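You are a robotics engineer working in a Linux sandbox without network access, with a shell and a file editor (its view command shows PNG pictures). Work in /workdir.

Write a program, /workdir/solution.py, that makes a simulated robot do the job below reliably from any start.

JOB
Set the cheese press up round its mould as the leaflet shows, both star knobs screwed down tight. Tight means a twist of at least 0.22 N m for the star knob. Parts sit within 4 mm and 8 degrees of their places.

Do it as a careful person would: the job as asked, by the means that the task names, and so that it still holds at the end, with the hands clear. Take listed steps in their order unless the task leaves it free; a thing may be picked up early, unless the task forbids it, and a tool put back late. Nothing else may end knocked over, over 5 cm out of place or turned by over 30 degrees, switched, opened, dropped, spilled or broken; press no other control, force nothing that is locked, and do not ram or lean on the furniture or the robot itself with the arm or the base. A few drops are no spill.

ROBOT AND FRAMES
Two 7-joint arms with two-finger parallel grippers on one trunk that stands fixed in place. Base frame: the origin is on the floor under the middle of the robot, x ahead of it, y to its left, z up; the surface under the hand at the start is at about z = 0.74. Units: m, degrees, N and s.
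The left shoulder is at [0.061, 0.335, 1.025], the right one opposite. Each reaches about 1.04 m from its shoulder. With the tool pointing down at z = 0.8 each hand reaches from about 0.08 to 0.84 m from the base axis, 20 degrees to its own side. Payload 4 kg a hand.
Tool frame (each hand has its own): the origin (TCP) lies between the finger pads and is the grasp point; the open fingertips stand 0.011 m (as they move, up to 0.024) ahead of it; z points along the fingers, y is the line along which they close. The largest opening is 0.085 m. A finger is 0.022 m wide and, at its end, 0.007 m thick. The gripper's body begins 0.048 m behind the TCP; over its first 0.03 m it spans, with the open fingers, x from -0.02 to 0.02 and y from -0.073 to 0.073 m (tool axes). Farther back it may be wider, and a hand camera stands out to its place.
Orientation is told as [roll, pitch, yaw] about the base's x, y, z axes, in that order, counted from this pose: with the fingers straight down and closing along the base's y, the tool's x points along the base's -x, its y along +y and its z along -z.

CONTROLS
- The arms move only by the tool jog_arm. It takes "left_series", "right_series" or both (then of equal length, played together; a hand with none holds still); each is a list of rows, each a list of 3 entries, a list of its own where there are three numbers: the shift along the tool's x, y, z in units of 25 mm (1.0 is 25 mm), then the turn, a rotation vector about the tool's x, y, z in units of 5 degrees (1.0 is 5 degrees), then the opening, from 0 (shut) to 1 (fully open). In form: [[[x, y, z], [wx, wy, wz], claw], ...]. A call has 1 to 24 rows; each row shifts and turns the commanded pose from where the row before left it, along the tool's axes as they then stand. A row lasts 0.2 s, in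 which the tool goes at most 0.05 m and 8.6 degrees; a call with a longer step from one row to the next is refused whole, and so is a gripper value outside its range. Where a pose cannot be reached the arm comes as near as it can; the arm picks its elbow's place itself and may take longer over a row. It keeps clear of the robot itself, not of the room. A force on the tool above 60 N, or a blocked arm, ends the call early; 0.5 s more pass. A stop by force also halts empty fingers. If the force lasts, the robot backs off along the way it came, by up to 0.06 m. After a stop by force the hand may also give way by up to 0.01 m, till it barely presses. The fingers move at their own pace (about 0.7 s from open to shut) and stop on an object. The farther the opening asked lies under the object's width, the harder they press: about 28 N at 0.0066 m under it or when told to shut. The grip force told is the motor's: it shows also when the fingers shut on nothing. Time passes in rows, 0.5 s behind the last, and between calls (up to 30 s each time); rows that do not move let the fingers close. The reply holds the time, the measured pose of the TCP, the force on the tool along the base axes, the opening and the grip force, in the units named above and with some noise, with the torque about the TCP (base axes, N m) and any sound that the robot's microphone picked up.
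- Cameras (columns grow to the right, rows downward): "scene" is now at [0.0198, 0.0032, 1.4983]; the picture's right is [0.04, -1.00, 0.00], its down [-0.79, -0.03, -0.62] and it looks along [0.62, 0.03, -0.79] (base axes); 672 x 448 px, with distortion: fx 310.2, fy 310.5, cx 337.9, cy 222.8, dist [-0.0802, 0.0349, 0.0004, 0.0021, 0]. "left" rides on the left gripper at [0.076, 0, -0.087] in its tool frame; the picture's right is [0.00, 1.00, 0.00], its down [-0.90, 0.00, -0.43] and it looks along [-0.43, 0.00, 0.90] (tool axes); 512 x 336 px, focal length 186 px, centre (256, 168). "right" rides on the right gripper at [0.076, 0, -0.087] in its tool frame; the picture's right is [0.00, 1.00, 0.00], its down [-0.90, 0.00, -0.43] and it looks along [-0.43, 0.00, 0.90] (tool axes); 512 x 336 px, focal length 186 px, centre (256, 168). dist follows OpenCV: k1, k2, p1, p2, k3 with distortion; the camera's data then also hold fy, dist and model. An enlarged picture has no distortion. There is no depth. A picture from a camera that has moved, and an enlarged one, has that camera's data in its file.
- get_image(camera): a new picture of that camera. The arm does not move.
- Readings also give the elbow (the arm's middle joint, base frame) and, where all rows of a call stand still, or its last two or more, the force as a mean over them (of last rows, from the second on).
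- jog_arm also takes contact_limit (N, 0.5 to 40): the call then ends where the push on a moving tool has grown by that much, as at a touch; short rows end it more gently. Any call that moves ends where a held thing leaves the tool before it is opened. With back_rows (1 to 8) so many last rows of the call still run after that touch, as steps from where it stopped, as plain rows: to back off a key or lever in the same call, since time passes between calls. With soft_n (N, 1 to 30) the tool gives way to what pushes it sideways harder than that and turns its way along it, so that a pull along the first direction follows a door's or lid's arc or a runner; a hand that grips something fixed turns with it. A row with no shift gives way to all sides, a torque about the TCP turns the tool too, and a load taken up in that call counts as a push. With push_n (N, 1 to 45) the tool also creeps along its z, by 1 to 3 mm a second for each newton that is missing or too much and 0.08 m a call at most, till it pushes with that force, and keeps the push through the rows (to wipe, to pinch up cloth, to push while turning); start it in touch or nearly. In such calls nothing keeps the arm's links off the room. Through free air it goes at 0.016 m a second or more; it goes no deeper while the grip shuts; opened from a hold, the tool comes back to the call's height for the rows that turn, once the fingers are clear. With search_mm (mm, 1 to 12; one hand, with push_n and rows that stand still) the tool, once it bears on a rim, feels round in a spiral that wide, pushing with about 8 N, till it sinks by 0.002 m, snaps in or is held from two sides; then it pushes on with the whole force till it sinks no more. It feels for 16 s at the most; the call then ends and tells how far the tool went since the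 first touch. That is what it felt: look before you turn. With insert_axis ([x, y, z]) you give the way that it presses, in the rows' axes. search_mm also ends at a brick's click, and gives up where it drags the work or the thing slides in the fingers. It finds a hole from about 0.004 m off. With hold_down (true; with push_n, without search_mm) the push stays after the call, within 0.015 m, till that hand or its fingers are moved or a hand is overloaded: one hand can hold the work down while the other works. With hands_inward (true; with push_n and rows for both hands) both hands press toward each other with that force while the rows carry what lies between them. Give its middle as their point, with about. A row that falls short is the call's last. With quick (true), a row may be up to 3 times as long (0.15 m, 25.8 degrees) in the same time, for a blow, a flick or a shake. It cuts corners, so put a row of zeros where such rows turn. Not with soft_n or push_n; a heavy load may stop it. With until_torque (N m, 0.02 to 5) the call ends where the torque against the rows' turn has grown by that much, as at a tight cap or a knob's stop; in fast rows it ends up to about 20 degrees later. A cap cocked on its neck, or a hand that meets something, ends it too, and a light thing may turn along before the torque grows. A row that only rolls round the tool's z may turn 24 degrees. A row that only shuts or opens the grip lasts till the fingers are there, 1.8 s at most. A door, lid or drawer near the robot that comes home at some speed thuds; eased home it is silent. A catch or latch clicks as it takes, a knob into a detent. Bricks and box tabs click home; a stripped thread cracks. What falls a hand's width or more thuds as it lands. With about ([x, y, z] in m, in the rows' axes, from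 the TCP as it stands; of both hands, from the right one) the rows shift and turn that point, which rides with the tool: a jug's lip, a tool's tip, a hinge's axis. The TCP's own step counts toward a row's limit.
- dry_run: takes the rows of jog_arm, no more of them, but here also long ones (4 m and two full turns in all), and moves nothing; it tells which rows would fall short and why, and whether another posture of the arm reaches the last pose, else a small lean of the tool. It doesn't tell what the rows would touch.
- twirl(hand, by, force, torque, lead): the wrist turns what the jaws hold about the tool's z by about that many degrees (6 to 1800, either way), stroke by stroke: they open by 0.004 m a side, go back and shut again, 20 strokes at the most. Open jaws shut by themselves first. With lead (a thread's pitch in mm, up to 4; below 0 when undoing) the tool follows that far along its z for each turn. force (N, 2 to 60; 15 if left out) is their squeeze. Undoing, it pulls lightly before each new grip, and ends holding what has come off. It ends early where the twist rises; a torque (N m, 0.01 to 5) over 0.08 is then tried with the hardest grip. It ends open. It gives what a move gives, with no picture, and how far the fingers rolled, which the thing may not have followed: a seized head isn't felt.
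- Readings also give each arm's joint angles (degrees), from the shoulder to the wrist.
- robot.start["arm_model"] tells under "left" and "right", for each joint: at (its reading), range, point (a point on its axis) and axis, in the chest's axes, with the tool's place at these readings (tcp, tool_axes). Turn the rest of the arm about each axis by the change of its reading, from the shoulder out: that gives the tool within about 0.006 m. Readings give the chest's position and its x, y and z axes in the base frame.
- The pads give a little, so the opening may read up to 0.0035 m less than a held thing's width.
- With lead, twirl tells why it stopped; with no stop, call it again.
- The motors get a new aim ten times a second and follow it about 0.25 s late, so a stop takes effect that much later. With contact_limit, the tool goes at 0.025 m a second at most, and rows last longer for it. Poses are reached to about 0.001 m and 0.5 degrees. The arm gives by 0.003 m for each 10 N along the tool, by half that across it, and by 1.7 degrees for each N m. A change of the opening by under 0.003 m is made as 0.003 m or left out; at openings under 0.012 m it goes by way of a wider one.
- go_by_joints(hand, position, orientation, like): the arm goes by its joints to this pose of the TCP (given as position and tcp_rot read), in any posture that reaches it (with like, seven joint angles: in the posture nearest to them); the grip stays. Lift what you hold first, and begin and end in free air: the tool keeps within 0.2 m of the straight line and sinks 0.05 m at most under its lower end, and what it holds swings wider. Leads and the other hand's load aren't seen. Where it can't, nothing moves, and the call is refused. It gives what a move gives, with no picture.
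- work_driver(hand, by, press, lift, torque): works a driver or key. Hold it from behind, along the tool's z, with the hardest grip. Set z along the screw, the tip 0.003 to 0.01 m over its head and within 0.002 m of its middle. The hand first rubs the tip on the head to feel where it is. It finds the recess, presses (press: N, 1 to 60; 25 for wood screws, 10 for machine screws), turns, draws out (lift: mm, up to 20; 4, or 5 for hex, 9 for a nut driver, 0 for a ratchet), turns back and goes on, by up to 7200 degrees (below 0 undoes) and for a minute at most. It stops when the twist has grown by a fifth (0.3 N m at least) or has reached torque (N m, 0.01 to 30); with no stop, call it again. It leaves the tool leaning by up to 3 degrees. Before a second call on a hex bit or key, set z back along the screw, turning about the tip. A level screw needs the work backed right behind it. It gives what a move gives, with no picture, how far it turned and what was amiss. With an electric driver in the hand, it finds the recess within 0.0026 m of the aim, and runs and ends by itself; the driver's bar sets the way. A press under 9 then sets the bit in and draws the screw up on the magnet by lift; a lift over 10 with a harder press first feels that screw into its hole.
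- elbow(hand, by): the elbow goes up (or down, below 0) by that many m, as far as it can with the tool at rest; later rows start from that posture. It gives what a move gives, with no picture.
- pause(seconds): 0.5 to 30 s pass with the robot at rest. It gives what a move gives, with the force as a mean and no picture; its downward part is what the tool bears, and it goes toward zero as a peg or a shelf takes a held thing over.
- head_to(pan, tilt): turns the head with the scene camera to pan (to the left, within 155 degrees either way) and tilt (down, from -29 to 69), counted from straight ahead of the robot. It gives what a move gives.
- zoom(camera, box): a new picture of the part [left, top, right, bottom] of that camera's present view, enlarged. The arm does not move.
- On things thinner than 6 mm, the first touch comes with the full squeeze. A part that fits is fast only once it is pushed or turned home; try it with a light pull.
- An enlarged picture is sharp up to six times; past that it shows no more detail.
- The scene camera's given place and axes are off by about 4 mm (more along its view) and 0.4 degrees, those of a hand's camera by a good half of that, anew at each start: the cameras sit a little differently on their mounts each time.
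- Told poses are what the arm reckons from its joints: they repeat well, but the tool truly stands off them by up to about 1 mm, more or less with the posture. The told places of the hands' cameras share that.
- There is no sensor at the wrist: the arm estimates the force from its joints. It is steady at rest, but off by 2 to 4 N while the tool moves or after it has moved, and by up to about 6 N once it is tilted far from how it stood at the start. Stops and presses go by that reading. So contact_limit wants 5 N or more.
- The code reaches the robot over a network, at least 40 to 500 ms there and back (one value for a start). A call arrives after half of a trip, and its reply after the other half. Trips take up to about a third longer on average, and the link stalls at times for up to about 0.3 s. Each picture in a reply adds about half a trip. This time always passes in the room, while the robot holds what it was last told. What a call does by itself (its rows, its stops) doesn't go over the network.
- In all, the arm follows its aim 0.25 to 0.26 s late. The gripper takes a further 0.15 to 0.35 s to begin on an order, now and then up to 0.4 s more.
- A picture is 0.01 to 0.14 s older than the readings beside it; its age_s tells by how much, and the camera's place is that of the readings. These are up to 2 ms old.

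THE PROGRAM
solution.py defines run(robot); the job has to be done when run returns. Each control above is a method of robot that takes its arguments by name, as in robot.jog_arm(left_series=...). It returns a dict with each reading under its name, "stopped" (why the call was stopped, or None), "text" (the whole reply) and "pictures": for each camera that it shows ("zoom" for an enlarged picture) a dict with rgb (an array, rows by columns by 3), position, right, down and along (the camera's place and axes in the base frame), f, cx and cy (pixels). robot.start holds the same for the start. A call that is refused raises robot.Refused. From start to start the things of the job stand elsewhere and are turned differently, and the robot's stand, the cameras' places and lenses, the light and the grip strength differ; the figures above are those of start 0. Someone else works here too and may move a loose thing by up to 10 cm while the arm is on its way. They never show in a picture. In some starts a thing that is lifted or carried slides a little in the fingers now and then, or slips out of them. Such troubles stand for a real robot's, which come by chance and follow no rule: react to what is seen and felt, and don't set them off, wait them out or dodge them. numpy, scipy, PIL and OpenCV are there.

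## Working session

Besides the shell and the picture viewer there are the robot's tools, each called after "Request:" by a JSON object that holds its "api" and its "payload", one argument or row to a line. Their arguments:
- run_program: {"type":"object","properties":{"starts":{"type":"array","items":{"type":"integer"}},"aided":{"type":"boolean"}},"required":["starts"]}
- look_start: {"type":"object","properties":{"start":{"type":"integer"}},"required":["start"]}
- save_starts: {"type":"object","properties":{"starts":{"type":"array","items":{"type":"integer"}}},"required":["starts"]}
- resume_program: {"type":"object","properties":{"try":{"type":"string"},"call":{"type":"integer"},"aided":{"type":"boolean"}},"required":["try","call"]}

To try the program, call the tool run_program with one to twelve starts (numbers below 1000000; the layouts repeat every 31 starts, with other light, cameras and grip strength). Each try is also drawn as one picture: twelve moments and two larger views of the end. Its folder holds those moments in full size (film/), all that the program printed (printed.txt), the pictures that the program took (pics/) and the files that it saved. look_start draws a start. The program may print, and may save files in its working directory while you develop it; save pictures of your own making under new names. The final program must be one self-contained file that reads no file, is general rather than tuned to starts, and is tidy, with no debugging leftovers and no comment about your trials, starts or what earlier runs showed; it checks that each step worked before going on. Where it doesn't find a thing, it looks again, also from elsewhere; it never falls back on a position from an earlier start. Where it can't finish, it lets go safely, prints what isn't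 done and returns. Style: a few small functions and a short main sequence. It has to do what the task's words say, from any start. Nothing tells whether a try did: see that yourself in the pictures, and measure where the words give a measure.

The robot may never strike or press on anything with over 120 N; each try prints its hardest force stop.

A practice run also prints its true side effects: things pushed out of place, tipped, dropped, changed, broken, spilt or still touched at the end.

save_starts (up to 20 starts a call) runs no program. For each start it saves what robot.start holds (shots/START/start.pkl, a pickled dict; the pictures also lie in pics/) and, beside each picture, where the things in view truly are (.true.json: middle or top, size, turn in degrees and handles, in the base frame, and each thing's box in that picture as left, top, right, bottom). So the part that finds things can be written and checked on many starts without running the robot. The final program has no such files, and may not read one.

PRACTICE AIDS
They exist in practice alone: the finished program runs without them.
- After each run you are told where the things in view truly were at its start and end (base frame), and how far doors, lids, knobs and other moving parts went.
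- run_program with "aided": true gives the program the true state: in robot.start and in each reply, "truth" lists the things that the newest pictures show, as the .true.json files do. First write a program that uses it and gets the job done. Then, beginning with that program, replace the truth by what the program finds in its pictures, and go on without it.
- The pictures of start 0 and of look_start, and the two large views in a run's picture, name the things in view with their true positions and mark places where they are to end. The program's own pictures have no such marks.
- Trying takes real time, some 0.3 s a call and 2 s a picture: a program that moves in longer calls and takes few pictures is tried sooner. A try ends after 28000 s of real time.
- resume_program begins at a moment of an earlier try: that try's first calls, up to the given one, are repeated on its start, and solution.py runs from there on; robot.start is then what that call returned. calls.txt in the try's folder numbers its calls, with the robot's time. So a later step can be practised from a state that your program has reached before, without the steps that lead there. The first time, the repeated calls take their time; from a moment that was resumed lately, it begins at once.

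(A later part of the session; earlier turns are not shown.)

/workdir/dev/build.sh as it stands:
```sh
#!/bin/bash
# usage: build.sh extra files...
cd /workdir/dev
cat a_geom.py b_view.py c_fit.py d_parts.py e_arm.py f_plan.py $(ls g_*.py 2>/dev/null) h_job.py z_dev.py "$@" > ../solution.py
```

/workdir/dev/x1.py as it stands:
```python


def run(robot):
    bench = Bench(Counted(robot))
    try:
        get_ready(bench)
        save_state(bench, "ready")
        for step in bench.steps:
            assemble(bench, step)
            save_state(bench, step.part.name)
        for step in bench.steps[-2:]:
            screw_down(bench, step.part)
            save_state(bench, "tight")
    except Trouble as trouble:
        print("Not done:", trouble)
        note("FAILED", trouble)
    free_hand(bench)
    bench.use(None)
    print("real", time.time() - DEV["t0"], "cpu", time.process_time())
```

Request:
{"api": "run_program", "payload": {
  "starts": [41,34,36],
  "aided": true
}}

```text
start 41: the program crashed; ended at 25 s after 9 calls; force stops 0; side effects: none; picture: runs/021_start41/film.png
truly, at the start (base frame, m): cheese press base middle [0.585, -0.11, 0.834], turned -90.0 degrees; whey tray middle [0.62, 0.075, 0.76], turned -90.0 degrees; filled cheese mould middle [0.63, -0.295, 0.775], turned -90.0 degrees; blue follower disc middle [0.601, -0.399, 0.766], turned -26.0 degrees; pusher block middle [0.644, 0.269, 0.767], turned -75.0 degrees; pale pressure bar middle [0.483, -0.11, 0.765], turned -90.0 degrees; red gauge pin middle [0.54, -0.3, 0.782], turned -90.0 degrees; spring cup middle [0.541, -0.259, 0.755], turned 173.0 degrees; steel spring middle [0.489, 0.12, 0.765], turned 50.0 degrees; spring cup middle [0.407, -0.26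, 0.755], turned 15.0 degrees; steel spring middle [0.64, -0.478, 0.765], turned 56.0 degrees; dark top bar middle [0.43, -0.11, 0.764], turned -90.0 degrees; star knob middle [0.423, 0.129, 0.759], turned -174.0 degrees; star knob middle [0.549, -0.48, 0.759], turned 46.0 degrees; grey parts board middle [0.545, -0.11, 0.752], turned -90.0 degrees
truly, at the end (base frame, m): cheese press base middle [0.585, -0.11, 0.834], turned -90.0 degrees; whey tray middle [0.62, 0.075, 0.76], turned -90.0 degrees; filled cheese mould middle [0.63, -0.295, 0.775], turned -90.0 degrees; blue follower disc middle [0.601, -0.399, 0.766], turned -26.0 degrees; pusher block middle [0.644, 0.269, 0.767], turned -75.0 degrees; pale pressure bar middle [0.483, -0.11, 0.765], turned -90.0 degrees; red gauge pin middle [0.54, -0.3, 0.782], turned -90.0 degrees; spring cup middle [0.541, -0.259, 0.755], turned 173.0 degrees; steel spring middle [0.489, 0.12, 0.765], turned 50.0 degrees; spring cup middle [0.407, -0.26, 0.755], turned 15.0 degrees; steel spring middle [0.64, -0.478, 0.765], turned 56.0 degrees; dark top bar middle [0.43, -0.11, 0.764], turned -90.0 degrees; star knob middle [0.423, 0.129, 0.759], turned -174.0 degrees; star knob middle [0.549, -0.48, 0.759], turned 46.0 degrees
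Traceback (most recent call last):
  File "solution.py", line 1458, in run
    get_ready(bench)
    ~~~~~~~~~^^^^^^^
  File "solution.py", line 1063, in get_ready
    view = overview(bench)
  File "solution.py", line 979, in overview
    view = mosaic(bench.robot, "scene", bench.robot.start["pictures"]["scene"], 1100, -.32)
  File "solution.py", line 797, in mosaic
    pieces = [zoom(robot, camera, lens, (x, top + y, 1), .2) for x, y in product((-.55, 0, .55), (.19, .54))]
              ~~~~^^^^^^^^^^^^^^^^^^^^^^^^^^^^^^^^^^^^^^^^^^
  File "solution.py", line 516, in zoom
    middle = np.clip(point[:2] * scale + (lens["cx"], lens["cy"]), half, size - half)
                     ~~~~~~~~~~^~~~~~~
TypeError: can't multiply sequence by non-int of type 'float'

start 34: the program crashed; ended at 13 s after 9 calls; force stops 0; side effects: none; picture: runs/021_start34/film.png
truly, at the start (base frame, m): cheese press base middle [0.567, 0.049, 0.834], turned -89.0 degrees; whey tray middle [0.404, 0.287, 0.76], turned -91.0 degrees; filled cheese mould middle [0.722, -0.245, 0.765], turned -127.0 degrees; blue follower disc middle [0.58, -0.232, 0.766], turned -13.0 degrees; pusher block middle [0.64, 0.431, 0.767], turned -59.0 degrees; pale pressure bar middle [0.465, 0.047, 0.765], turned -89.0 degrees; red gauge pin middle [0.524, -0.142, 0.782], turned -89.0 degrees; spring cup middle [0.429, 0.42, 0.755], turned -97.0 degrees; steel spring middle [0.475, 0.396, 0.765], turned 5.0 degrees; spring cup middle [0.464, -0.16, 0.755], turned 15.0 degrees; steel spring middle [0.584, -0.373, 0.751], turned -175.0 degrees; dark top bar middle [0.382, -0.049, 0.756], turned -85.0 degrees; star knob middle [0.569, 0.424, 0.759], turned -59.0 degrees; star knob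 middle [0.519, -0.333, 0.759], turned 55.0 degrees; grey parts board middle [0.527, 0.048, 0.752], turned -89.0 degrees; cheese press leaflet middle [0.824, 0.068, 0.873], turned -90.0 degrees
truly, at the end (base frame, m): cheese press base middle [0.567, 0.049, 0.834], turned -89.0 degrees; whey tray middle [0.404, 0.287, 0.76], turned -91.0 degrees; filled cheese mould middle [0.722, -0.245, 0.765], turned -127.0 degrees; blue follower disc middle [0.58, -0.232, 0.766], turned -13.0 degrees; pusher block middle [0.64, 0.431, 0.767], turned -59.0 degrees; pale pressure bar middle [0.465, 0.047, 0.765], turned -89.0 degrees; red gauge pin middle [0.524, -0.142, 0.782], turned -89.0 degrees; spring cup middle [0.429, 0.42, 0.755], turned -97.0 degrees; steel spring middle [0.475, 0.396, 0.765], turned 5.0 degrees; spring cup middle [0.464, -0.16, 0.755], turned 15.0 degrees; steel spring middle [0.584, -0.373, 0.751], turned -175.0 degrees; dark top bar middle [0.382, -0.049, 0.756], turned -85.0 degrees; star knob middle [0.569, 0.424, 0.759], turned -59.0 degrees; star knob middle [0.519, -0.333, 0.759], turned 55.0 degrees
Traceback (most recent call last):
  File "solution.py", line 1458, in run
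    get_ready(bench)
    ~~~~~~~~~^^^^^^^
  File "solution.py", line 1063, in get_ready
    view = overview(bench)
  File "solution.py", line 979, in overview
    view = mosaic(bench.robot, "scene", bench.robot.start["pictures"]["scene"], 1100, -.32)
  File "solution.py", line 797, in mosaic
    pieces = [zoom(robot, camera, lens, (x, top + y, 1), .2) for x, y in product((-.55, 0, .55), (.19, .54))]
              ~~~~^^^^^^^^^^^^^^^^^^^^^^^^^^^^^^^^^^^^^^^^^^
  File "solution.py", line 516, in zoom
    middle = np.clip(point[:2] * scale + (lens["cx"], lens["cy"]), half, size - half)
                     ~~~~~~~~~~^~~~~~~
TypeError: can't multiply sequence by non-int of type 'float'

start 36: the program crashed; ended at 13 s after 9 calls; force stops 0; side effects: none; picture: runs/021_start36/film.png
truly, at the start (base frame, m): cheese press base middle [0.735, 0.07, 0.834], turned -90.0 degrees; whey tray middle [0.77, 0.255, 0.76], turned -90.0 degrees; filled cheese mould middle [0.78, -0.115, 0.775], turned -90.0 degrees; blue follower disc middle [0.712, -0.24, 0.766], turned -10.0 degrees; pusher block middle [0.771, 0.423, 0.767], turned 141.0 degrees; pale pressure bar middle [0.633, 0.07, 0.765], turned -90.0 degrees; red gauge pin middle [0.69, -0.12, 0.782], turned -90.0 degrees; spring cup middle [0.687, 0.302, 0.755], turned -64.0 degrees; steel spring middle [0.661, 0.406, 0.765], turned -17.0 degrees; spring cup middle [0.653, -0.133, 0.755], turned 47.0 degrees; steel spring middle [0.785, -0.282, 0.765], turned -103.0 degrees; dark top bar middle [0.58, 0.07, 0.764], turned -90.0 degrees; star knob middle [0.581, 0.331, 0.759], turned -131.0 degrees; star knob middle [0.688, -0.331, 0.751], turned 128.0 degrees; grey parts board middle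 [0.695, 0.07, 0.752], turned -90.0 degrees
truly, at the end (base frame, m): cheese press base middle [0.735, 0.07, 0.834], turned -90.0 degrees; whey tray middle [0.77, 0.255, 0.76], turned -90.0 degrees; filled cheese mould middle [0.78, -0.115, 0.775], turned -90.0 degrees; blue follower disc middle [0.712, -0.24, 0.766], turned -10.0 degrees; pusher block middle [0.771, 0.423, 0.767], turned 141.0 degrees; pale pressure bar middle [0.633, 0.07, 0.765], turned -90.0 degrees; red gauge pin middle [0.69, -0.12, 0.782], turned -90.0 degrees; spring cup middle [0.687, 0.302, 0.755], turned -64.0 degrees; steel spring middle [0.661, 0.406, 0.765], turned -17.0 degrees; spring cup middle [0.653, -0.133, 0.755], turned 47.0 degrees; steel spring middle [0.785, -0.282, 0.765], turned -103.0 degrees; dark top bar middle [0.58, 0.07, 0.764], turned -90.0 degrees; star knob middle [0.581, 0.331, 0.759], turned -131.0 degrees; star knob middle [0.688, -0.331, 0.751], turned 128.0 degrees
Traceback (most recent call last):
  File "solution.py", line 1458, in run
    get_ready(bench)
    ~~~~~~~~~^^^^^^^
  File "solution.py", line 1063, in get_ready
    view = overview(bench)
  File "solution.py", line 979, in overview
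    view = mosaic(bench.robot, "scene", bench.robot.start["pictures"]["scene"], 1100, -.32)
  File "solution.py", line 797, in mosaic
    pieces = [zoom(robot, camera, lens, (x, top + y, 1), .2) for x, y in product((-.55, 0, .55), (.19, .54))]
              ~~~~^^^^^^^^^^^^^^^^^^^^^^^^^^^^^^^^^^^^^^^^^^
  File "solution.py", line 516, in zoom
    middle = np.clip(point[:2] * scale + (lens["cx"], lens["cy"]), half, size - half)
                     ~~~~~~~~~~^~~~~~~
TypeError: can't multiply sequence by non-int of type 'float'
```

```bash
cd /workdir/dev && sed -i 's/zoom(robot, camera, lens, (x, top + y, 1), .2)/zoom(robot, camera, lens, np.array([x, top + y, 1]), .2)/' g_find.py && ./build.sh y_aided.py x1.py && cd .. && python3 -c "import solution" && echo ok; cat runs/021_start41/log.txt
```

```text
ok
[0 r2 c1] calibrated left 0.91 [-0.81 -0.02 -0.17  0.13  0.06 -0.03]
[7 r9 c1] calibrated right 0.91 [ 1.25 -0.48 -1.16 -0.07  0.   -0.03]
```

Request:
{"api": "run_program", "payload": {
  "starts": [41],
  "aided": true
}}

```text
start 41: the program ran to its end; ended at 1123 s after 469 calls; force stops 0; side effects: none; picture: runs/022_start41/film.png
truly, at the start (base frame, m): cheese press base middle [0.585, -0.11, 0.834], turned -90.0 degrees; whey tray middle [0.62, 0.075, 0.76], turned -90.0 degrees; filled cheese mould middle [0.63, -0.295, 0.775], turned -90.0 degrees; blue follower disc middle [0.601, -0.399, 0.766], turned -26.0 degrees; pusher block middle [0.644, 0.269, 0.767], turned -75.0 degrees; pale pressure bar middle [0.483, -0.11, 0.765], turned -90.0 degrees; red gauge pin middle [0.54, -0.3, 0.782], turned -90.0 degrees; spring cup middle [0.541, -0.259, 0.755], turned 173.0 degrees; steel spring middle [0.489, 0.12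, 0.765], turned 50.0 degrees; spring cup middle [0.407, -0.26, 0.755], turned 15.0 degrees; steel spring middle [0.64, -0.478, 0.765], turned 56.0 degrees; dark top bar middle [0.43, -0.11, 0.764], turned -90.0 degrees; star knob middle [0.423, 0.129, 0.759], turned -174.0 degrees; star knob middle [0.549, -0.48, 0.759], turned 46.0 degrees; grey parts board middle [0.545, -0.11, 0.752], turned -90.0 degrees
truly, at the end (base frame, m): cheese press base middle [0.583, -0.106, 0.834], turned -90.0 degrees; whey tray middle [0.584, -0.106, 0.781], turned -131.0 degrees; filled cheese mould middle [0.583, -0.106, 0.8], turned -42.0 degrees; blue follower disc middle [0.584, -0.105, 0.821], turned 82.0 degrees; pusher block middle [0.584, -0.105, 0.83], turned -77.0 degrees; pale pressure bar middle [0.583, -0.106, 0.855], turned -90.0 degrees; red gauge pin middle [0.584, -0.106, 0.883], turned 94.0 degrees; spring cup middle [0.583, -0.024, 0.864], turned -169.0 degrees; steel spring middle [0.583, -0.025, 0.878], turned -103.0 degrees; spring cup middle [0.582, -0.188, 0.87], turned 113.0 degrees; steel spring middle [0.582, -0.186, 0.884], turned 119.0 degrees; dark top bar middle [0.582, -0.105, 0.902], turned -90.0 degrees; star knob middle [0.583, -0.024, 0.914], turned -171.0 degrees; star knob middle [0.583, -0.188, 0.923], turned 121.0 degrees
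Not done: the knob does not tighten
real 2366.4569437503815 cpu 241.930685852
```

```bash
cd /workdir && cat runs/022_start41/log.txt | cut -c1-230
```

```text
[0 r1 c1] calibrated left 0.91 [-0.81 -0.02 -0.17  0.13  0.06 -0.03]
[7 r7 c1] calibrated right 0.91 [ 1.25 -0.48 -1.16 -0.07  0.   -0.03]
[24 r23 c3] board 0.40 [ 539.78 -108.68  740.  ] 90.03 [ 729.78 -132.59  740.  ]
[24 r29 c8]   survey mould 0.98 ([ 628.73 -293.    773.18] 0.61)
[24 r29 c9]   survey follower 1.06 ([ 600.45 -397.37  763.2 ] 1.18)
[24 r31 c10]   survey tray 0.92 ([615.61  76.72 759.16] 0.78)
[24 r32 c12]   survey dark bar 1.17 ([ 430.87 -108.89  760.42] 1.24)
[24 r35 c15]   survey pale bar 1.27 ([ 485.34 -108.94  758.83] 2.00)
[24 r36 c16]   survey pusher block 1.21 ([641.64 270.29 766.02] 0.44)
[24 r36 c16]   survey pin 0.74 ([ 540.59 -298.91  781.43] 1.61)
[24 r39 c19]   survey knob 0.97 ([ 546.89 -476.98  759.71] 0.71)
[24 r41 c21]   survey knob 0.85 ([422.25 130.5  759.41] 1.35)
[24 r42 c22]   survey spring cup 0.88 ([ 406.56 -258.91  753.71] 1.29)
[24 r43 c23]   survey spring cup 0.87 ([ 538.82 -257.08  754.12] 4.14)
[24 r44 c25]   survey spring 0.84 ([489.03 122.6  761.3 ] 1.43)
[24 r46 c26]   survey spring 0.84 ([ 641.59 -477.61  761.3 ] 1.32)
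[61 r74 c30]   tilts [(0, 0.54)]
[61 r77 c33] inspect base 0.54 2 [ 585.45 -110.52  747.84] 0.19 [-4.22 -1.42 -2.16]
[85 r98 c37]   tilts [(1, 0.67), (4, 0.41)]
[85 r100 c38] inspect tray 0.67 2 [620.47  75.17 750.87] 0.70 [13.62 -0.82  1.71]
[85 r101 c39] plan tray 3.96 (right 22.00 22.00 101.54 59.63)
[108 r119 c41] check tray 0.65 [-0.42 -1.9  -0.72  0.09  0.02 -0.  ]
[113 r126 c41] grip tray 3.00 [-1.4 -0.4  2.6] [ 1.63 -0.76  0.91  0.16 -0.27 -0.14]
[121 r142 c43] held tray 0.66 1 [-0.31 -1.28  0.9   4.81 -0.15 -0.44] 2.70
[121 r145 c44] host base 0.53 [-0.62 -1.22 -0.    0.   -0.    0.28] [-1.23  0.61 -0.  ]
[126 r149 c44] above [ 0.73  0.34 -0.17  0.09  0.19 -0.14]
[128 r152 c44] lowered [ 0.63  0.54  0.33  0.04  0.11 -0.14] [-3.4 -0.1  1.2] [-1.2  0.9  2.5] [ 0.09 -0.03  0.29]
[132 r157 c45] placed tray 0.71 [-0.34  0.   -0.05  0.   -0.19 -0.  ] [ 0.44 -0.16 20.17] 0.10
[143 r169 c49]   tilts [(0, 0.62), (11, 0.24), (90, 0.14)]
[143 r170 c50] inspect mould 0.62 2 [ 629.63 -295.83  749.35] 0.04 [ 0.   -2.61  1.17]
[143 r170 c50] plan mould 0.00 (right 0.00 0.00 -93.46 -45.09)
[150 r176 c50] check mould 0.67 [ 0.35 -0.12 -0.3  -0.02 -0.06  0.  ]
[154 r182 c50] grip mould 69.90 [-3.1 -1.   3.6] [ 0.07  0.13 -0.17 -0.21 -0.19 -0.04]
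[162 r197 c52] held mould 0.63 1 [ 0.96 -0.02  0.38 -0.07  0.05  0.  ] 69.90
[162 r200 c53] host tray 0.60 [ 0.66  0.83  0.01 -0.   -0.   -0.  ] [ 1.28 -0.82 20.01]
[166 r203 c53] above [-0.65  0.11 -0.16 -0.09 -0.12 -0.11]
[168 r207 c53] lowered [-0.55  0.01 -0.46 -0.09 -0.12 -0.11] [ 0.2  0.5 -1.3] [-0.7  0.9  1.2] [-0.09  0.05  0.23]
[172 r212 c54] placed mould 0.62 [-0.13  0.14  0.23 -0.01 -0.16  0.  ] [ 1.36 -0.23 24.58] 0.30
[182 r223 c57]   tilts [(0, 0.46), (13, 0.21)]
[182 r223 c57] inspect follower 0.46 2 [ 600.2  -399.72  749.07] 0.17 [-3.9  -1.46  1.86]
[182 r224 c58] plan follower 0.23 (right 0.00 0.00 -108.46 -0.09)
[191 r231 c59] check follower 0.63 [ 0.85  0.35 -1.6   0.07 -0.1   0.  ]
[196 r239 c59] grip follower 19.80 [-0.4  0.6  2.6] [ 0.8   0.22  0.06  0.19 -0.06  0.36]
[205 r253 c61] held follower 0.63 1 [ 0.26  0.03  1.35 -0.22  0.47  0.  ] 19.80
[205 r255 c61] host mould 0.60 [-0.34  0.12 -0.    0.    0.   -0.  ] [ 1.48  0.12 24.8 ]
[208 r257 c61] above [ 0.1  -0.19 -1.29  0.08  0.13  0.19]
[212 r263 c61] lowered [ 0.4  -0.09 -0.89  0.08  0.03  0.19] [-1.8  2.   0. ] [-2.5 -0.5  3.9] [ 0.04 -0.31  0.28]
[216 r269 c62] placed follower 0.61 [ 0.19  0.73 -0.55  0.01 -0.6  -0.  ] [ 2.18 -0.45 52.86] 0.58
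[234 r285 c65]   tilts [(1, 0.53), (12, 0.38), (25, 0.37), (92, 0.14)]
[234 r285 c66] inspect pusher block 0.53 2 [643.91 269.64 750.92] 1.46 [16.37 -0.98  1.89]
[234 r286 c66] plan pusher block 1.48 (left 12.00 12.00 -88.46 -90.09)
[242 r292 c67] check pusher block 0.73 [ 0.54  0.26  0.13  0.14 -0.06 -0.  ]
[247 r299 c67] grip pusher block 39.10 [-0.7  0.6 -0.6] [ 0.74  0.13 -0.28 -0.2   0.09  0.14]
[256 r316 c68] held pusher block 0.75 1 [ 0.88 -0.01  0.14  0.35 -0.08  0.08] 39.10
[256 r318 c69] host follower 0.63 [ 0.79  1.64 -0.    0.    0.   -0.  ] [ 3.82 -1.24 54.3 ]
[259 r320 c69] above [ 0.25  0.49  0.87  0.18  0.04 -0.09]
[264 r331 c69] lowered [-0.05 -0.01  0.57  0.18  0.04 -0.09] [-0.8  0.6 -0.4] [0.  0.5 0.3] [-0.11  0.22  0.08]
[268 r336 c69] placed pusher block 0.66 [ 0.12  0.66  0.21 -0.21 -0.07 -0.  ] [ 4.6  -1.27 63.27] 0.05
[287 r353 c73]   tilts [(1, 0.65), (1, 0.65), (14, 0.46)]
[287 r354 c74] inspect pale bar 0.65 2 [ 482.89 -110.89  756.76] 0.81 [1.56 2.08 4.93]
[287 r355 c74] plan pale bar 1.41 (right 0.00 0.00 89.60 89.91)
[295 r361 c75] check pale bar 0.84 [ 0.31 -0.49 -1.21  0.08 -0.01  0.11]
[300 r367 c75] grip pale bar 28.10 [-2.9 -1.1  1.9] [ 0.71 -0.01 -0.9   0.2  -0.2  -0.2 ]
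[304 r377 c76] held pale bar 0.74 1 [-0.25  0.07  0.08  0.07 -0.3  -0.19] 28.10
[304 r380 c77] host base 0.43 [ 0.18  0.22 -0.    0.    0.   -0.19] [ 0.22 -0.18 -0.  ]
[308 r385 c77] above [-0.02  0.36 -1.48  0.01  0.07  0.07]
[316 r397 c77] lowered [ 0.68  0.96 -0.78  0.   -0.03  0.07] [ 1.  -0.4 -0.2] [-2.  -0.1  2.8] [-0.03 -0.3   0.3 ]
[320 r402 c78] placed pale bar 0.79 [-0.14 -0.3  -0.33  0.15 -0.06  0.05] [ 0.68 -0.56 95.4 ] 0.18
[334 r418 c82]   tilts [(0, 0.68), (14, 0.47), (35, 0.34)]
[334 r419 c83] inspect spring cup 0.68 2 [ 541.1  -259.83  750.02] 0.46 [ 2.27 -0.12  0.9 ]
[334 r422 c87] plan spring cup 3.28 (right 12.00 12.00 -93.45 -75.28)
[343 r429 c87] check spring cup 0.72 [ 0.1   0.45 -0.68  0.15 -0.13 -0.  ]
[348 r436 c87] grip spring cup 28.10 [-1.1 -0.1  3.1] [ 0.23 -0.   -0.06 -0.09  0.2   0.19]
[354 r447 c89] held spring cup 0.81 1 [ 0.7   0.04  0.92  0.27  0.   -0.02] 28.10
[354 r450 c90] host base 0.69 [ 0.73  0.38 -0.    0.   -0.    0.2 ] [ 0.38 -0.73 -0.  ]
[358 r453 c90] above [ 0.58  0.04 -0.1   0.14 -0.14 -0.1 ]
[365 r463 c90] lowered [-0.72  0.64 -0.    0.14 -0.14 -0.1 ] [-0.2  0.6  2.5] [-0.7 -0.6  1.6] [ 0.15 -0.02  0.28]
[370 r468 c91] placed spring cup 0.83 [ 0.2   0.54 -0.8   0.28  0.04  0.  ] [ 83.57   0.44 109.69] 0.43
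[380 r480 c95]   tilts [(1, 0.68), (12, 0.47), (38, 0.37)]
[380 r481 c95] inspect spring cup 0.68 2 [ 406.69 -260.54  749.87] 0.83 [0.13 4.47 1.16]
[380 r485 c99] plan spring cup 3.09 (right 12.00 12.00 -8.47 89.92)
[389 r492 c100] check spring cup 0.81 [-0.64 -0.06 -0.88  0.03  0.15  0.  ]
[394 r498 c100] grip spring cup 27.70 [ 0.2 -0.3  1.1] [ 0.05  0.18  0.34 -0.11 -0.08  0.09]
[400 r507 c101] held spring cup 0.79 1 [-0.24  0.02  1.49  0.08 -0.4   0.01] 27.70
[400 r510 c102] host base 0.66 [-0.46  1.12 -0.   -0.   -0.   -0.04] [ 1.12  0.46 -0.  ]
[404 r513 c102] above [ 0.14  0.23 -0.    0.1   0.17 -0.04]
[407 r518 c102]   STOP right jog_arm stopped in row 11 (right hand): the force on the tool changed by as much as was asked; the comm [ 585.4 -190.2  943.4] [-3.  -0.3  1.1]
[407 r518 c102] lowered [ 0.34 -0.57 54.1   0.1   0.17 -0.04] [-3.4  1.   0.8] [-3.  -0.3  1.1] [ 0.   -0.34  0.15]
[410 r523 c103] held spring cup 0.78 1 [ 0.07  0.   -0.11  0.08 -0.07 -0.01] 27.70
[410 r526 c105] host base 0.67 [-0.07  0.16 -0.   -0.   -0.    0.07] [ 0.16  0.07 -0.  ]
[414 r529 c105] above [-0.26  0.09  0.39  0.03 -0.14 -0.06]
[416 r534 c105]   STOP right jog_arm stopped in row 11 (right hand): the force on the tool changed by as much as was asked; the comm [ 585.2 -190.   943.6] [-2.4 -1.   1.5]
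[416 r534 c105] lowered [ 0.14 -0.41 54.39 -0.07 -0.14 -0.06] [-1.5  0.9  0.2] [-2.4 -1.   1.5] [ 0.21 -0.19  0.22]
[424 r557 c105]   STOP right jog_arm stopped in row 2 (right hand): it sank and bears again, or is held from two sides; the commande [ 585.  -191.   882.1] [-1.7 -0.2  3.7]
[424 r557 c105] felt [-0.06 -1.41 -7.11  0.03 -0.34 -0.12] [-1.7 -0.2  3.7] [ 0.09 -0.19  0.25]
[428 r563 c105] placed spring cup 0.82 [ 0.35  0.85  0.34  4.95 -0.69  0.03] [-82.84  -0.46 103.74] 5.09
[445 r580 c110]   tilts [(1, 0.51), (24, 0.43), (90, 0.22)]
[445 r581 c111] inspect spring 0.54 2 [489.48 120.02 751.93] 0.21 [10.56  1.49  4.47]
[445 r585 c115] plan spring 1.61 (left 0.00 0.00 -132.35 74.94)
[459 r595 c115] check spring 0.40 [ 1.54  1.71 -0.75  0.11  0.15 -0.01]
[463 r602 c115] grip spring 22.00 [-0.1  0.1  0.2] [-1.78 -0.32  0.74 -0.08  0.21  0.05]
[472 r617 c116] held spring 0.51 1 [ 0.04  0.05 -0.68  0.26 -2.15 -0.01] 22.00
[472 r620 c118] host base 0.53 [ 0.4  -0.77  0.    0.   -0.01  0.19] [-0.77 -0.4   0.  ]
[477 r625 c118] above [-0.83  0.05  0.04 -0.01  0.17 -0.04]
[484 r638 c118] lowered [ 0.07 -0.25  0.44 -0.1   0.2  -0.04] [0.6 1.  0.6] [ 0.   0.5 -0.2] [-0.07  0.2   0.11]
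[488 r644 c119] placed spring 0.52 [ 0.19  0.14 -1.9  -0.96 -0.4  -0.12] [ 82.14  -0.17 113.02] 1.08
[505 r662 c123]   tilts [(2, 0.52), (26, 0.38), (93, 0.19)]
[505 r663 c124] inspect spring 0.49 2 [ 639.07 -478.99  748.49] 0.57 [-8.16 -1.6   1.03]
[505 r667 c127] plan spring 1.18 (right 0.00 0.00 41.92 105.13)
[516 r676 c128] check spring 0.46 [ 0.46 -0.   -0.52  0.15 -0.13 -0.01]
[520 r685 c128] grip spring 21.30 [-2.   0.2  0.3] [ 0.73 -0.21 -0.66 -0.14  0.01  0.28]
[526 r696 c128] held spring 0.52 1 [-0.6  -0.01 -0.8  -0.01 -2.73  0.01] 21.30
[526 r700 c130] host base 0.60 [-0.26  0.35 -0.   -0.    0.   -0.23] [ 0.35  0.26 -0.  ]
[529 r706 c130] above [ 0.04 -0.44 -0.66  0.07  0.01 -0.03]
[536 r727 c130] lowered [-0.26  0.06 -0.76 -0.03 -0.02 -0.03] [-1.3 -0.3 -0.1] [-1.2 -0.4  1.9] [ 0.04 -0.26  0.17]
[540 r735 c130] placed spring 0.52 [-0.13  2.25  4.64 -0.84 -0.34 -0.06] [-80.     0.37 118.38] 0.94
[550 r749 c136]   tilts [(1, 0.47), (25, 0.38), (89, 0.24)]
[550 r750 c137] inspect spring 0.50 2 [ 585.   -191.55  863.54] 0.97 [ 0.17  0.78 -0.19]
[562 r763 c139]   tilts [(0, 0.63), (94, 0.11)]
[562 r764 c140] inspect pin 0.63 2 [ 540.33 -300.86  750.73] 0.20 [-1.42  0.55  1.3 ]
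[562 r764 c140] plan pin 0.00 (right 0.00 0.00 -93.46 89.90)
[568 r770 c141] check pin 0.63 [-0.09 -0.08  0.45 -0.03 -0.16 -0.  ]
[573 r778 c141] grip pin 8.00 [-1.7  0.   0.5] [ 0.37 -0.24  0.23  0.1  -0.01 -0.04]
[584 r799 c143] held pin 0.63 1 [ 0.93 -0.03 -0.15 -0.2   0.3   0.  ] 8.00
[584 r801 c143] host pale bar 0.72 [ 0.38 -1.06 -0.    0.   -0.   -0.  ] [-0.38 -0.94 96.5 ]
[586 r803 c143] above [-0.76 -0.29 -0.02 -0.   -0.2   0.  ]
[590 r814 c143] lowered [-0.06 -0.29 -0.82 -0.   -0.2   0.  ] [-1.7  1.7  0.1] [-1.6  0.1  3. ] [ 0.11 -0.39  0.35]
[594 r822 c143] placed pin 0.68 [0.27 1.4  2.35 0.5  0.17 0.  ] [  0.73  -1.38 102.03] 0.50
[601 r832 c146]   tilts [(0, 0.8), (0, 0.79), (17, 0.53)]
[601 r833 c147] inspect dark bar 0.79 2 [ 430.29 -111.06  756.64] 0.06 [3.33 3.36 2.22]
[601 r833 c147] plan dark bar 0.06 (right 0.00 0.00 89.77 89.90)
[609 r840 c148] check dark bar 0.79 [-0.26 -0.54 -1.56 -0.12  0.01 -0.04]
[613 r847 c148] grip dark bar 28.10 [-2.2  0.7  2.8] [-0.09  0.26  0.   -0.1   0.2  -0.07]
[617 r857 c149] held dark bar 0.69 1 [-0.32 -0.02  1.37  0.05  0.22 -0.02] 28.10
[617 r862 c151] host base 0.46 [-0.26 -0.94  0.    0.    0.   -0.2 ] [-0.94  0.26  0.  ]
[622 r868 c151] above [ 0.61  0.74  0.24  0.12 -0.15  0.02]
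[627 r876 c151] lowered [ 0.11  0.04 -0.66  0.12 -0.15  0.02] [-4.  -2.3  0.6] [-3.4  0.6  0.4] [ 0.11 -0.64  0.33]
[631 r881 c151] placed dark bar 0.67 [0.21 1.04 0.31 0.16 0.14 0.01] [  1.15  -0.41 144.14] 0.28
[648 r901 c157]   tilts [(1, 0.6), (1, 0.6), (22, 0.26)]
[648 r903 c158] inspect knob 0.60 2 [423.45 128.85 751.11] 0.58 [11.4   4.28  1.2 ]
[648 r903 c158] plan knob 0.92 (left 0.00 0.00 -24.04 -30.30)
[659 r912 c159] check knob 0.64 [-0.42  0.11  0.77 -0.17  0.06 -0.03]
[664 r923 c159] grip knob 33.10 [ 0.8  0.3 -0.2] [ 0.25 -0.55 -0.08 -0.22 -0.01  0.23]
[669 r932 c160] held knob 0.73 1 [ 0.19  0.02 -1.16 -0.07  0.44  0.04] 33.10
[669 r937 c162] host base 0.53 [-0.06  1.18  0.    0.   -0.    0.52] [1.18 0.07 0.  ]
[674 r942 c162] above [ 0.16 -0.29 -0.62 -0.01 -0.27  0.1 ]
[676 r950 c162] lowered [ 0.36 -0.49  0.88 -0.12  0.14  0.1 ] [-0.4  0.4 -1.2] [1.2 1.  1.8] [-0.18  0.31 -0.06]
[680 r957 c163] placed knob 0.71 [ 0.17  0.44  0.46  0.01 -0.48  1.04] [ 82.2   -0.48 165.34] 0.36
[696 r976 c169]   tilts [(0, 0.58), (0, 0.58), (20, 0.3)]
[696 r977 c170] inspect knob 0.58 2 [ 548.56 -480.85  749.9 ] 0.18 [-4.09 -1.51 -0.3 ]
[696 r977 c170] plan knob 0.32 (right 0.00 0.00 16.32 90.22)
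[705 r984 c171] check knob 0.65 [ 0.05 -0.03  0.19  0.14 -0.22 -0.07]
[710 r994 c171] grip knob 33.10 [-2.7 -0.7 -0.4] [-0.06  0.35 -1.18 -0.08  0.29  0.18]
[716 r1004 c172] held knob 0.70 1 [ 0.8  -0.02 -1.58 -0.03  1.14 -0.26] 33.10
[716 r1007 c173] host base 0.63 [ 0.66 -0.09 -0.   -0.    0.   -0.15] [-0.09 -0.66 -0.  ]
[721 r1012 c173] above [-0.01  0.24 -0.71 -0.06 -0.03  0.08]
[723 r1019 c173] lowered [-0.41  0.44 -0.21 -0.06 -0.03  0.18] [-3.2 -0.4 -0.6] [-1.   1.4  1.2] [0.11 0.05 0.18]
[727 r1025 c174] placed knob 0.66 [ 0.51 -0.26 -0.07  0.47 -0.29  0.93] [-82.15  -0.13 163.73] 0.52
[727 r1025 c174] strokes 2.70 right 0.00 150.65 240
[730 r1029 c174]    truth [('base', [0.585, -0.11, 0.834], -90.0, 0), ('knob', [0.584, -0.028, 0.923], -179.0, 0), ('knob', [0.585, -0.192, 0.923], 122.0, 0)]
[742 r1078 c174]   turned True 240 240 [-0.43  0.34  0.86] [-2.6 -1.4  2.4] [-0.03  0.08  0.06] 33.10
[744 r1083 c174]    truth [('base', [0.584, -0.109, 0.834], -90.0, 0), ('knob', [0.585, -0.027, 0.922], -58.0, 0), ('knob', [0.584, -0.191, 0.923], 121.0, 0)]
[761 r1135 c174]   turned True 240 480 [ 0.77  0.74 -0.1 ] [-2.3  3.  -0.6] [-0.05 -0.54  0.12] 33.10
[763 r1140 c174]    truth [('base', [0.585, -0.109, 0.834], -91.0, 0), ('knob', [0.586, -0.027, 0.922], 61.0, 0), ('knob', [0.584, -0.191, 0.923], 121.0, 0)]
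[781 r1197 c174]   turned True 240 720 [0.47 0.24 0.43] [-2.1 -1.3  0. ] [ 0.21 -0.36  0.1 ] 33.80
[783 r1202 c174]    truth [('base', [0.584, -0.109, 0.834], -90.0, 0), ('knob', [0.585, -0.027, 0.921], -179.0, 0), ('knob', [0.584, -0.191, 0.923], 121.0, 0)]
[800 r1252 c174]   turned True 240 960 [0.27 0.74 0.86] [1.7 1.5 0.7] [0.29 0.03 0.03] 32.30
[802 r1257 c174]    truth [('base', [0.585, -0.108, 0.834], -91.0, 0), ('knob', [0.586, -0.026, 0.92], -55.0, 0), ('knob', [0.584, -0.19, 0.923], 121.0, 0)]
[818 r1311 c175]   turned True 240 1200 [0.17 0.84 1.  ] [-0.7  2.9  0.1] [ 0.25 -0.2   0.06] 33.40
[820 r1316 c175]    truth [('base', [0.585, -0.108, 0.834], -91.0, 0), ('knob', [0.586, -0.026, 0.919], 64.0, 0), ('knob', [0.584, -0.19, 0.923], 121.0, 0)]
[837 r1407 c175]   turned True 240 1440 [-0.03  1.24  0.93] [-0.9  4.5 -0.8] [ 0.15 -0.39  0.06] 33.80
[839 r1418 c175]    truth [('base', [0.584, -0.108, 0.834], -91.0, 0), ('knob', [0.585, -0.026, 0.918], -176.0, 0), ('knob', [0.584, -0.19, 0.923], 121.0, 0)]
[856 r1510 c175]   turned True 240 1680 [-0.23  1.04  0.76] [0.  5.6 0. ] [-0.09 -0.12  0.14] 32.70
[858 r1524 c175]    truth [('base', [0.584, -0.108, 0.834], -91.0, 0), ('knob', [0.585, -0.026, 0.917], -56.0, 0), ('knob', [0.583, -0.19, 0.923], 121.0, 0)]
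[875 r1618 c175]   turned True 240 1920 [-0.63  3.04  1.4 ] [-2.   6.4  1.5] [ 0.13 -0.37  0.13] 33.40
[878 r1628 c175]    truth [('base', [0.584, -0.108, 0.834], -91.0, 0), ('knob', [0.585, -0.026, 0.917], 64.0, 0), ('knob', [0.583, -0.19, 0.923], 121.0, 0)]
[893 r1710 c175]   turned True 195 2115 [-0.53  2.14  1.28] [-0.5  8.   0.7] [-0.06 -0.21  0.03] 33.80
[896 r1719 c175]    truth [('base', [0.585, -0.107, 0.834], -91.0, 0), ('knob', [0.587, -0.025, 0.916], -132.0, 0), ('knob', [0.583, -0.189, 0.923], 121.0, 0)]
[906 r1745 c175]   turned True 25 2140 [-0.23 -0.36  1.26] [-2.3  3.2 -0.9] [ 0.18 -0.55  0.15] 33.80
[908 r1749 c175]    truth [('base', [0.584, -0.107, 0.834], -90.0, 0), ('knob', [0.585, -0.025, 0.916], -157.0, 0), ('knob', [0.583, -0.189, 0.923], 121.0, 0)]
[908 r1754 c179]   base 0.46 [-1.49  1.6  -0.   -0.   -0.   -0.65]
[918 r1777 c179]   turned True 25 2165 [-0.93 -1.46 -0.27] [-3.7  0.   0.4] [ 0.05 -0.12  0.13] 33.80
[919 r1781 c179]    truth [('base', [0.584, -0.107, 0.834], -90.0, 0), ('knob', [0.585, -0.025, 0.916], 178.0, 0), ('knob', [0.583, -0.189, 0.923], 121.0, 0)]
[919 r1784 c182]   base 0.43 [ 0.33 -0.12 -0.    0.   -0.    0.13]
[930 r1812 c182]   turned True 25 2190 [-0.13 -0.66 -0.27] [-2.9  1.  -1.3] [ 0.12 -0.29  0.14] 32.70
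[932 r1817 c182]    truth [('base', [0.584, -0.107, 0.834], -90.0, 0), ('knob', [0.584, -0.025, 0.916], 154.0, 0), ('knob', [0.583, -0.189, 0.923], 121.0, 0)]
[932 r1822 c186]   base 0.45 [-0.3   0.22 -0.   -0.   -0.   -0.04]
[941 r1850 c186]   turned True 25 2215 [-0.33 -1.46  0.13] [-6.1 -2.   0.9] [-0.14 -0.51  0.12] 32.70
[944 r1860 c186]    truth [('base', [0.584, -0.107, 0.834], -90.0, 0), ('knob', [0.584, -0.025, 0.915], 130.0, 0), ('knob', [0.583, -0.189, 0.923], 121.0, 0)]
[944 r1864 c190]   base 0.49 [-0.18 -0.13 -0.    0.    0.   -0.14]
[954 r1894 c190]   turned True 25 2240 [ 0.27 -0.06 -0.17] [-1.5  0.4 -0.1] [ 0.09 -0.15  0.03] 33.40
[956 r1897 c190]    truth [('base', [0.584, -0.107, 0.834], -90.0, 0), ('knob', [0.584, -0.025, 0.915], 104.0, 0), ('knob', [0.583, -0.189, 0.923], 121.0, 0)]
[956 r1901 c193]   base 0.51 [ 0.24  0.37 -0.    0.   -0.    0.19]
[968 r1939 c193]   turned True 25 2265 [ 0.17 -0.36 -0.47] [-2.5 -0.3  0.4] [ 0.14 -0.31  0.12] 33.40
[970 r1945 c193]    truth [('base', [0.584, -0.107, 0.834], -91.0, 0), ('knob', [0.585, -0.025, 0.915], 79.0, 0), ('knob', [0.583, -0.189, 0.923], 121.0, 0)]
[970 r1949 c197]   base 0.48 [-0.04  0.13 -0.   -0.    0.   -0.38]
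[981 r1983 c197]   turned True 25 2290 [-0.43  0.34 -0.47] [-4.3  0.1  0.2] [-0.03 -0.59  0.19] 33.40
[983 r1986 c197]    truth [('base', [0.584, -0.107, 0.834], -91.0, 0), ('knob', [0.586, -0.025, 0.915], 55.0, 0), ('knob', [0.583, -0.189, 0.923], 121.0, 0)]
[983 r1991 c201]   base 0.49 [ 0.6  -0.1  -0.    0.   -0.    0.09]
[994 r2020 c201]   turned True 25 2315 [-0.33  1.04  1.03] [0.1 3.8 1.4] [-0.08 -0.04  0.02] 33.80
[996 r2025 c201]    truth [('base', [0.584, -0.107, 0.834], -91.0, 0), ('knob', [0.585, -0.025, 0.915], 30.0, 0), ('knob', [0.583, -0.189, 0.923], 121.0, 0)]
[996 r2029 c205]   base 0.48 [-0.28  0.27 -0.   -0.   -0.    0.08]
[1006 r2056 c205]   turned True 25 2340 [-0.73 -0.26  0.43] [-3.5  0.5  3.2] [ 0.02 -0.26  0.18] 33.80
[1007 r2061 c205]    truth [('base', [0.584, -0.107, 0.834], -91.0, 0), ('knob', [0.585, -0.025, 0.915], 5.0, 0), ('knob', [0.583, -0.189, 0.923], 121.0, 0)]
[1007 r2065 c209]   base 0.40 [-0.49  0.1  -0.    0.    0.   -0.18]
[1019 r2098 c209]   turned True 25 2365 [ 0.07  0.54 -0.17] [-4.1  2.9  0.1] [ 0.11 -0.68  0.06] 32.30
[1021 r2102 c209]    truth [('base', [0.584, -0.107, 0.834], -90.0, 0), ('knob', [0.585, -0.025, 0.915], -20.0, 0), ('knob', [0.583, -0.189, 0.923], 121.0, 0)]
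[1021 r2106 c212]   base 0.42 [ 0.33  0.14 -0.    0.   -0.    0.33]
[1030 r2135 c212]   turned True 25 2390 [-0.83 -0.76 -0.17] [-5.6 -3.6  1.4] [ 0.4  -0.45  0.04] 32.30
[1032 r2140 c212]    truth [('base', [0.584, -0.106, 0.834], -90.0, 0), ('knob', [0.584, -0.024, 0.915], -45.0, 0), ('knob', [0.583, -0.188, 0.923], 121.0, 0)]
[1032 r2144 c216]   base 0.51 [-0.62  0.16 -0.   -0.    0.   -0.1 ]
[1043 r2168 c216]   turned True 25 2415 [-0.23  0.94  0.53] [-1.7  4.3  0.4] [-0.24 -0.23  0.08] 33.40
[1045 r2173 c216]    truth [('base', [0.584, -0.106, 0.834], -90.0, 0), ('knob', [0.584, -0.024, 0.915], -70.0, 0), ('knob', [0.583, -0.188, 0.923], 121.0, 0)]
[1045 r2178 c220]   base 0.53 [ 0.42  0.02 -0.    0.   -0.    0.22]
[1055 r2202 c220]   turned True 25 2440 [-0.73 -0.46  0.03] [-4.1  1.   0.5] [-0.01 -0.26  0.09] 33.40
[1057 r2205 c221]    truth [('base', [0.583, -0.106, 0.834], -90.0, 0), ('knob', [0.583, -0.024, 0.915], -95.0, 0), ('knob', [0.583, -0.188, 0.923], 122.0, 0)]
[1057 r2210 c225]   base 0.49 [-0.62 -0.06 -0.   -0.   -0.    0.32]
[1066 r2233 c225]   turned True 25 2465 [-1.93 -0.76  0.63] [-6.9 -2.9  3.3] [ 0.06 -0.13  0.11] 33.40
[1069 r2241 c225]    truth [('base', [0.583, -0.106, 0.834], -90.0, 0), ('knob', [0.584, -0.024, 0.915], -120.0, 0), ('knob', [0.583, -0.188, 0.923], 121.0, 0)]
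[1069 r2245 c229]   base 0.43 [ 0.34  0.22 -0.    0.   -0.   -0.01]
[1078 r2263 c229]   STOP right jog_arm stopped in row 4 (right hand): the torque grew by the amount asked; the commanded pose is now t [587.4 -27.7 936.1] [-2.4 -1.2  0.1]
[1078 r2263 c229]   turned False 2.05 2467.05 [1.37 0.24 0.13] [-2.4 -1.2  0.1] [ 0.27 -0.44  0.03] 33.80
[1080 r2267 c229]    truth [('base', [0.583, -0.106, 0.834], -90.0, 0), ('knob', [0.583, -0.024, 0.915], -122.0, 0), ('knob', [0.583, -0.188, 0.923], 122.0, 0)]
[1080 r2272 c233]   base 0.55 [-0.1   0.27 -0.    0.   -0.   -0.25]
[1091 r2305 c233]   turned True 25.00 2492.05 [-0.73  0.24  0.23] [-1.4 -1.2  1.1] [ 0.27 -0.18  0.06] 33.80
[1093 r2309 c233]    truth [('base', [0.583, -0.106, 0.834], -90.0, 0), ('knob', [0.583, -0.024, 0.915], -146.0, 0), ('knob', [0.583, -0.188, 0.923], 122.0, 0)]
[1093 r2313 c237]   base 0.50 [-0.06 -0.24 -0.   -0.   -0.   -0.03]
[1103 r2340 c237]   turned True 25.00 2517.05 [-1.23 -0.46  0.33] [-7.4 -1.9  2.7] [ 0.07 -0.54  0.1 ] 33.80
[1106 r2349 c237]    truth [('base', [0.583, -0.106, 0.834], -90.0, 0), ('knob', [0.583, -0.024, 0.914], -171.0, 0), ('knob', [0.583, -0.188, 0.923], 121.0, 0)]
[1106 r2353 c241]   base 0.47 [-0.6   0.02 -0.    0.    0.   -0.03]
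[1114 r2359 c242] placed knob 0.67 [-0.14  1.07 -1.2   0.25  0.55  5.02] [ 83.17  -0.19 155.3 ] 0.60
[1114 r2360 c242] FAILED the knob does not tighten
```

View /workdir/runs/022_start41/film.png

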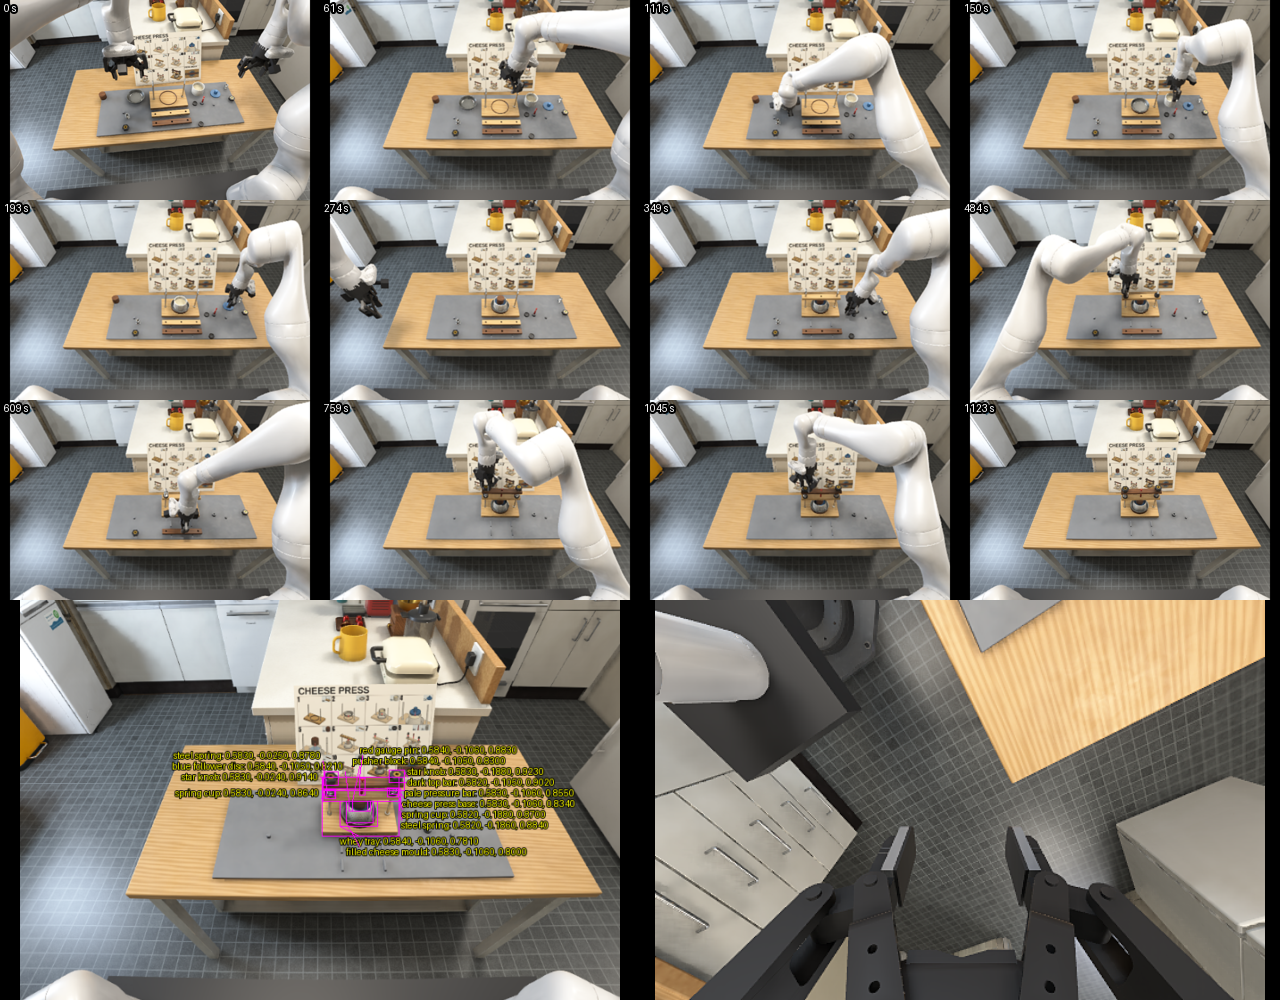

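```bash
cd /workdir && ls runs/022_start41/ | tail -32 | tr '\n' ' '; ls runs/022_start41/pics | tail -5; ls runs/022_start41/film; cat runs/022_start41/states.txt | wc -l; tail -5 runs/022_start41/calls.txt | cut -c1-200; ls runs
```

```text
v084_see_knob.jpg v085_check_knob.jpg v086_held_knob.jpg v087_host_base.jpg v088_host_base.jpg v089_placed_knob.jpg v090_see_knob.jpg v091_see_knob.jpg v092_check_knob.jpg v093_held_knob.jpg v094_host_base.jpg v095_host_base.jpg v096_placed_knob.jpg v097_base.jpg v098_base.jpg v099_base.jpg v100_base.jpg v101_base.jpg v102_base.jpg v103_base.jpg v104_base.jpg v105_base.jpg v106_base.jpg v107_base.jpg v108_base.jpg v109_base.jpg v110_base.jpg v111_base.jpg v112_base.jpg v113_base.jpg v114_placed_knob.jpg views.pkl 511_right.png
512_zoom.json
512_zoom.png
515_zoom.json
515_zoom.png
00_0s.png
01_61s.png
02_111s.png
03_150s.png
04_193s.png
05_274s.png
06_349s.png
07_484s.png
08_609s.png
09_759s.png
10_1045s.png
11_1123s.png
14
465 1113.6 s jog_arm
466 1113.6 s zoom
467 1115.8 s jog_arm
468 1121.4 s jog_arm
469 1123.0 s jog_arm
001_start0
003_start0
004_start0
005_start0
006_start0
006_start10
007_start10
008_start10
009_start10
010_start10
011_start10
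012_start10
013_start10
013_start41
014_start10
015_start10
015_start41
016_start0
016_start1
016_start11
016_start2
016_start3
016_start4
016_start5
016_start6
016_start7
016_start8
016_start9
017_start10
018_start41
019_start41
020_start41
021_start34
021_start36
021_start41
022_start41
```

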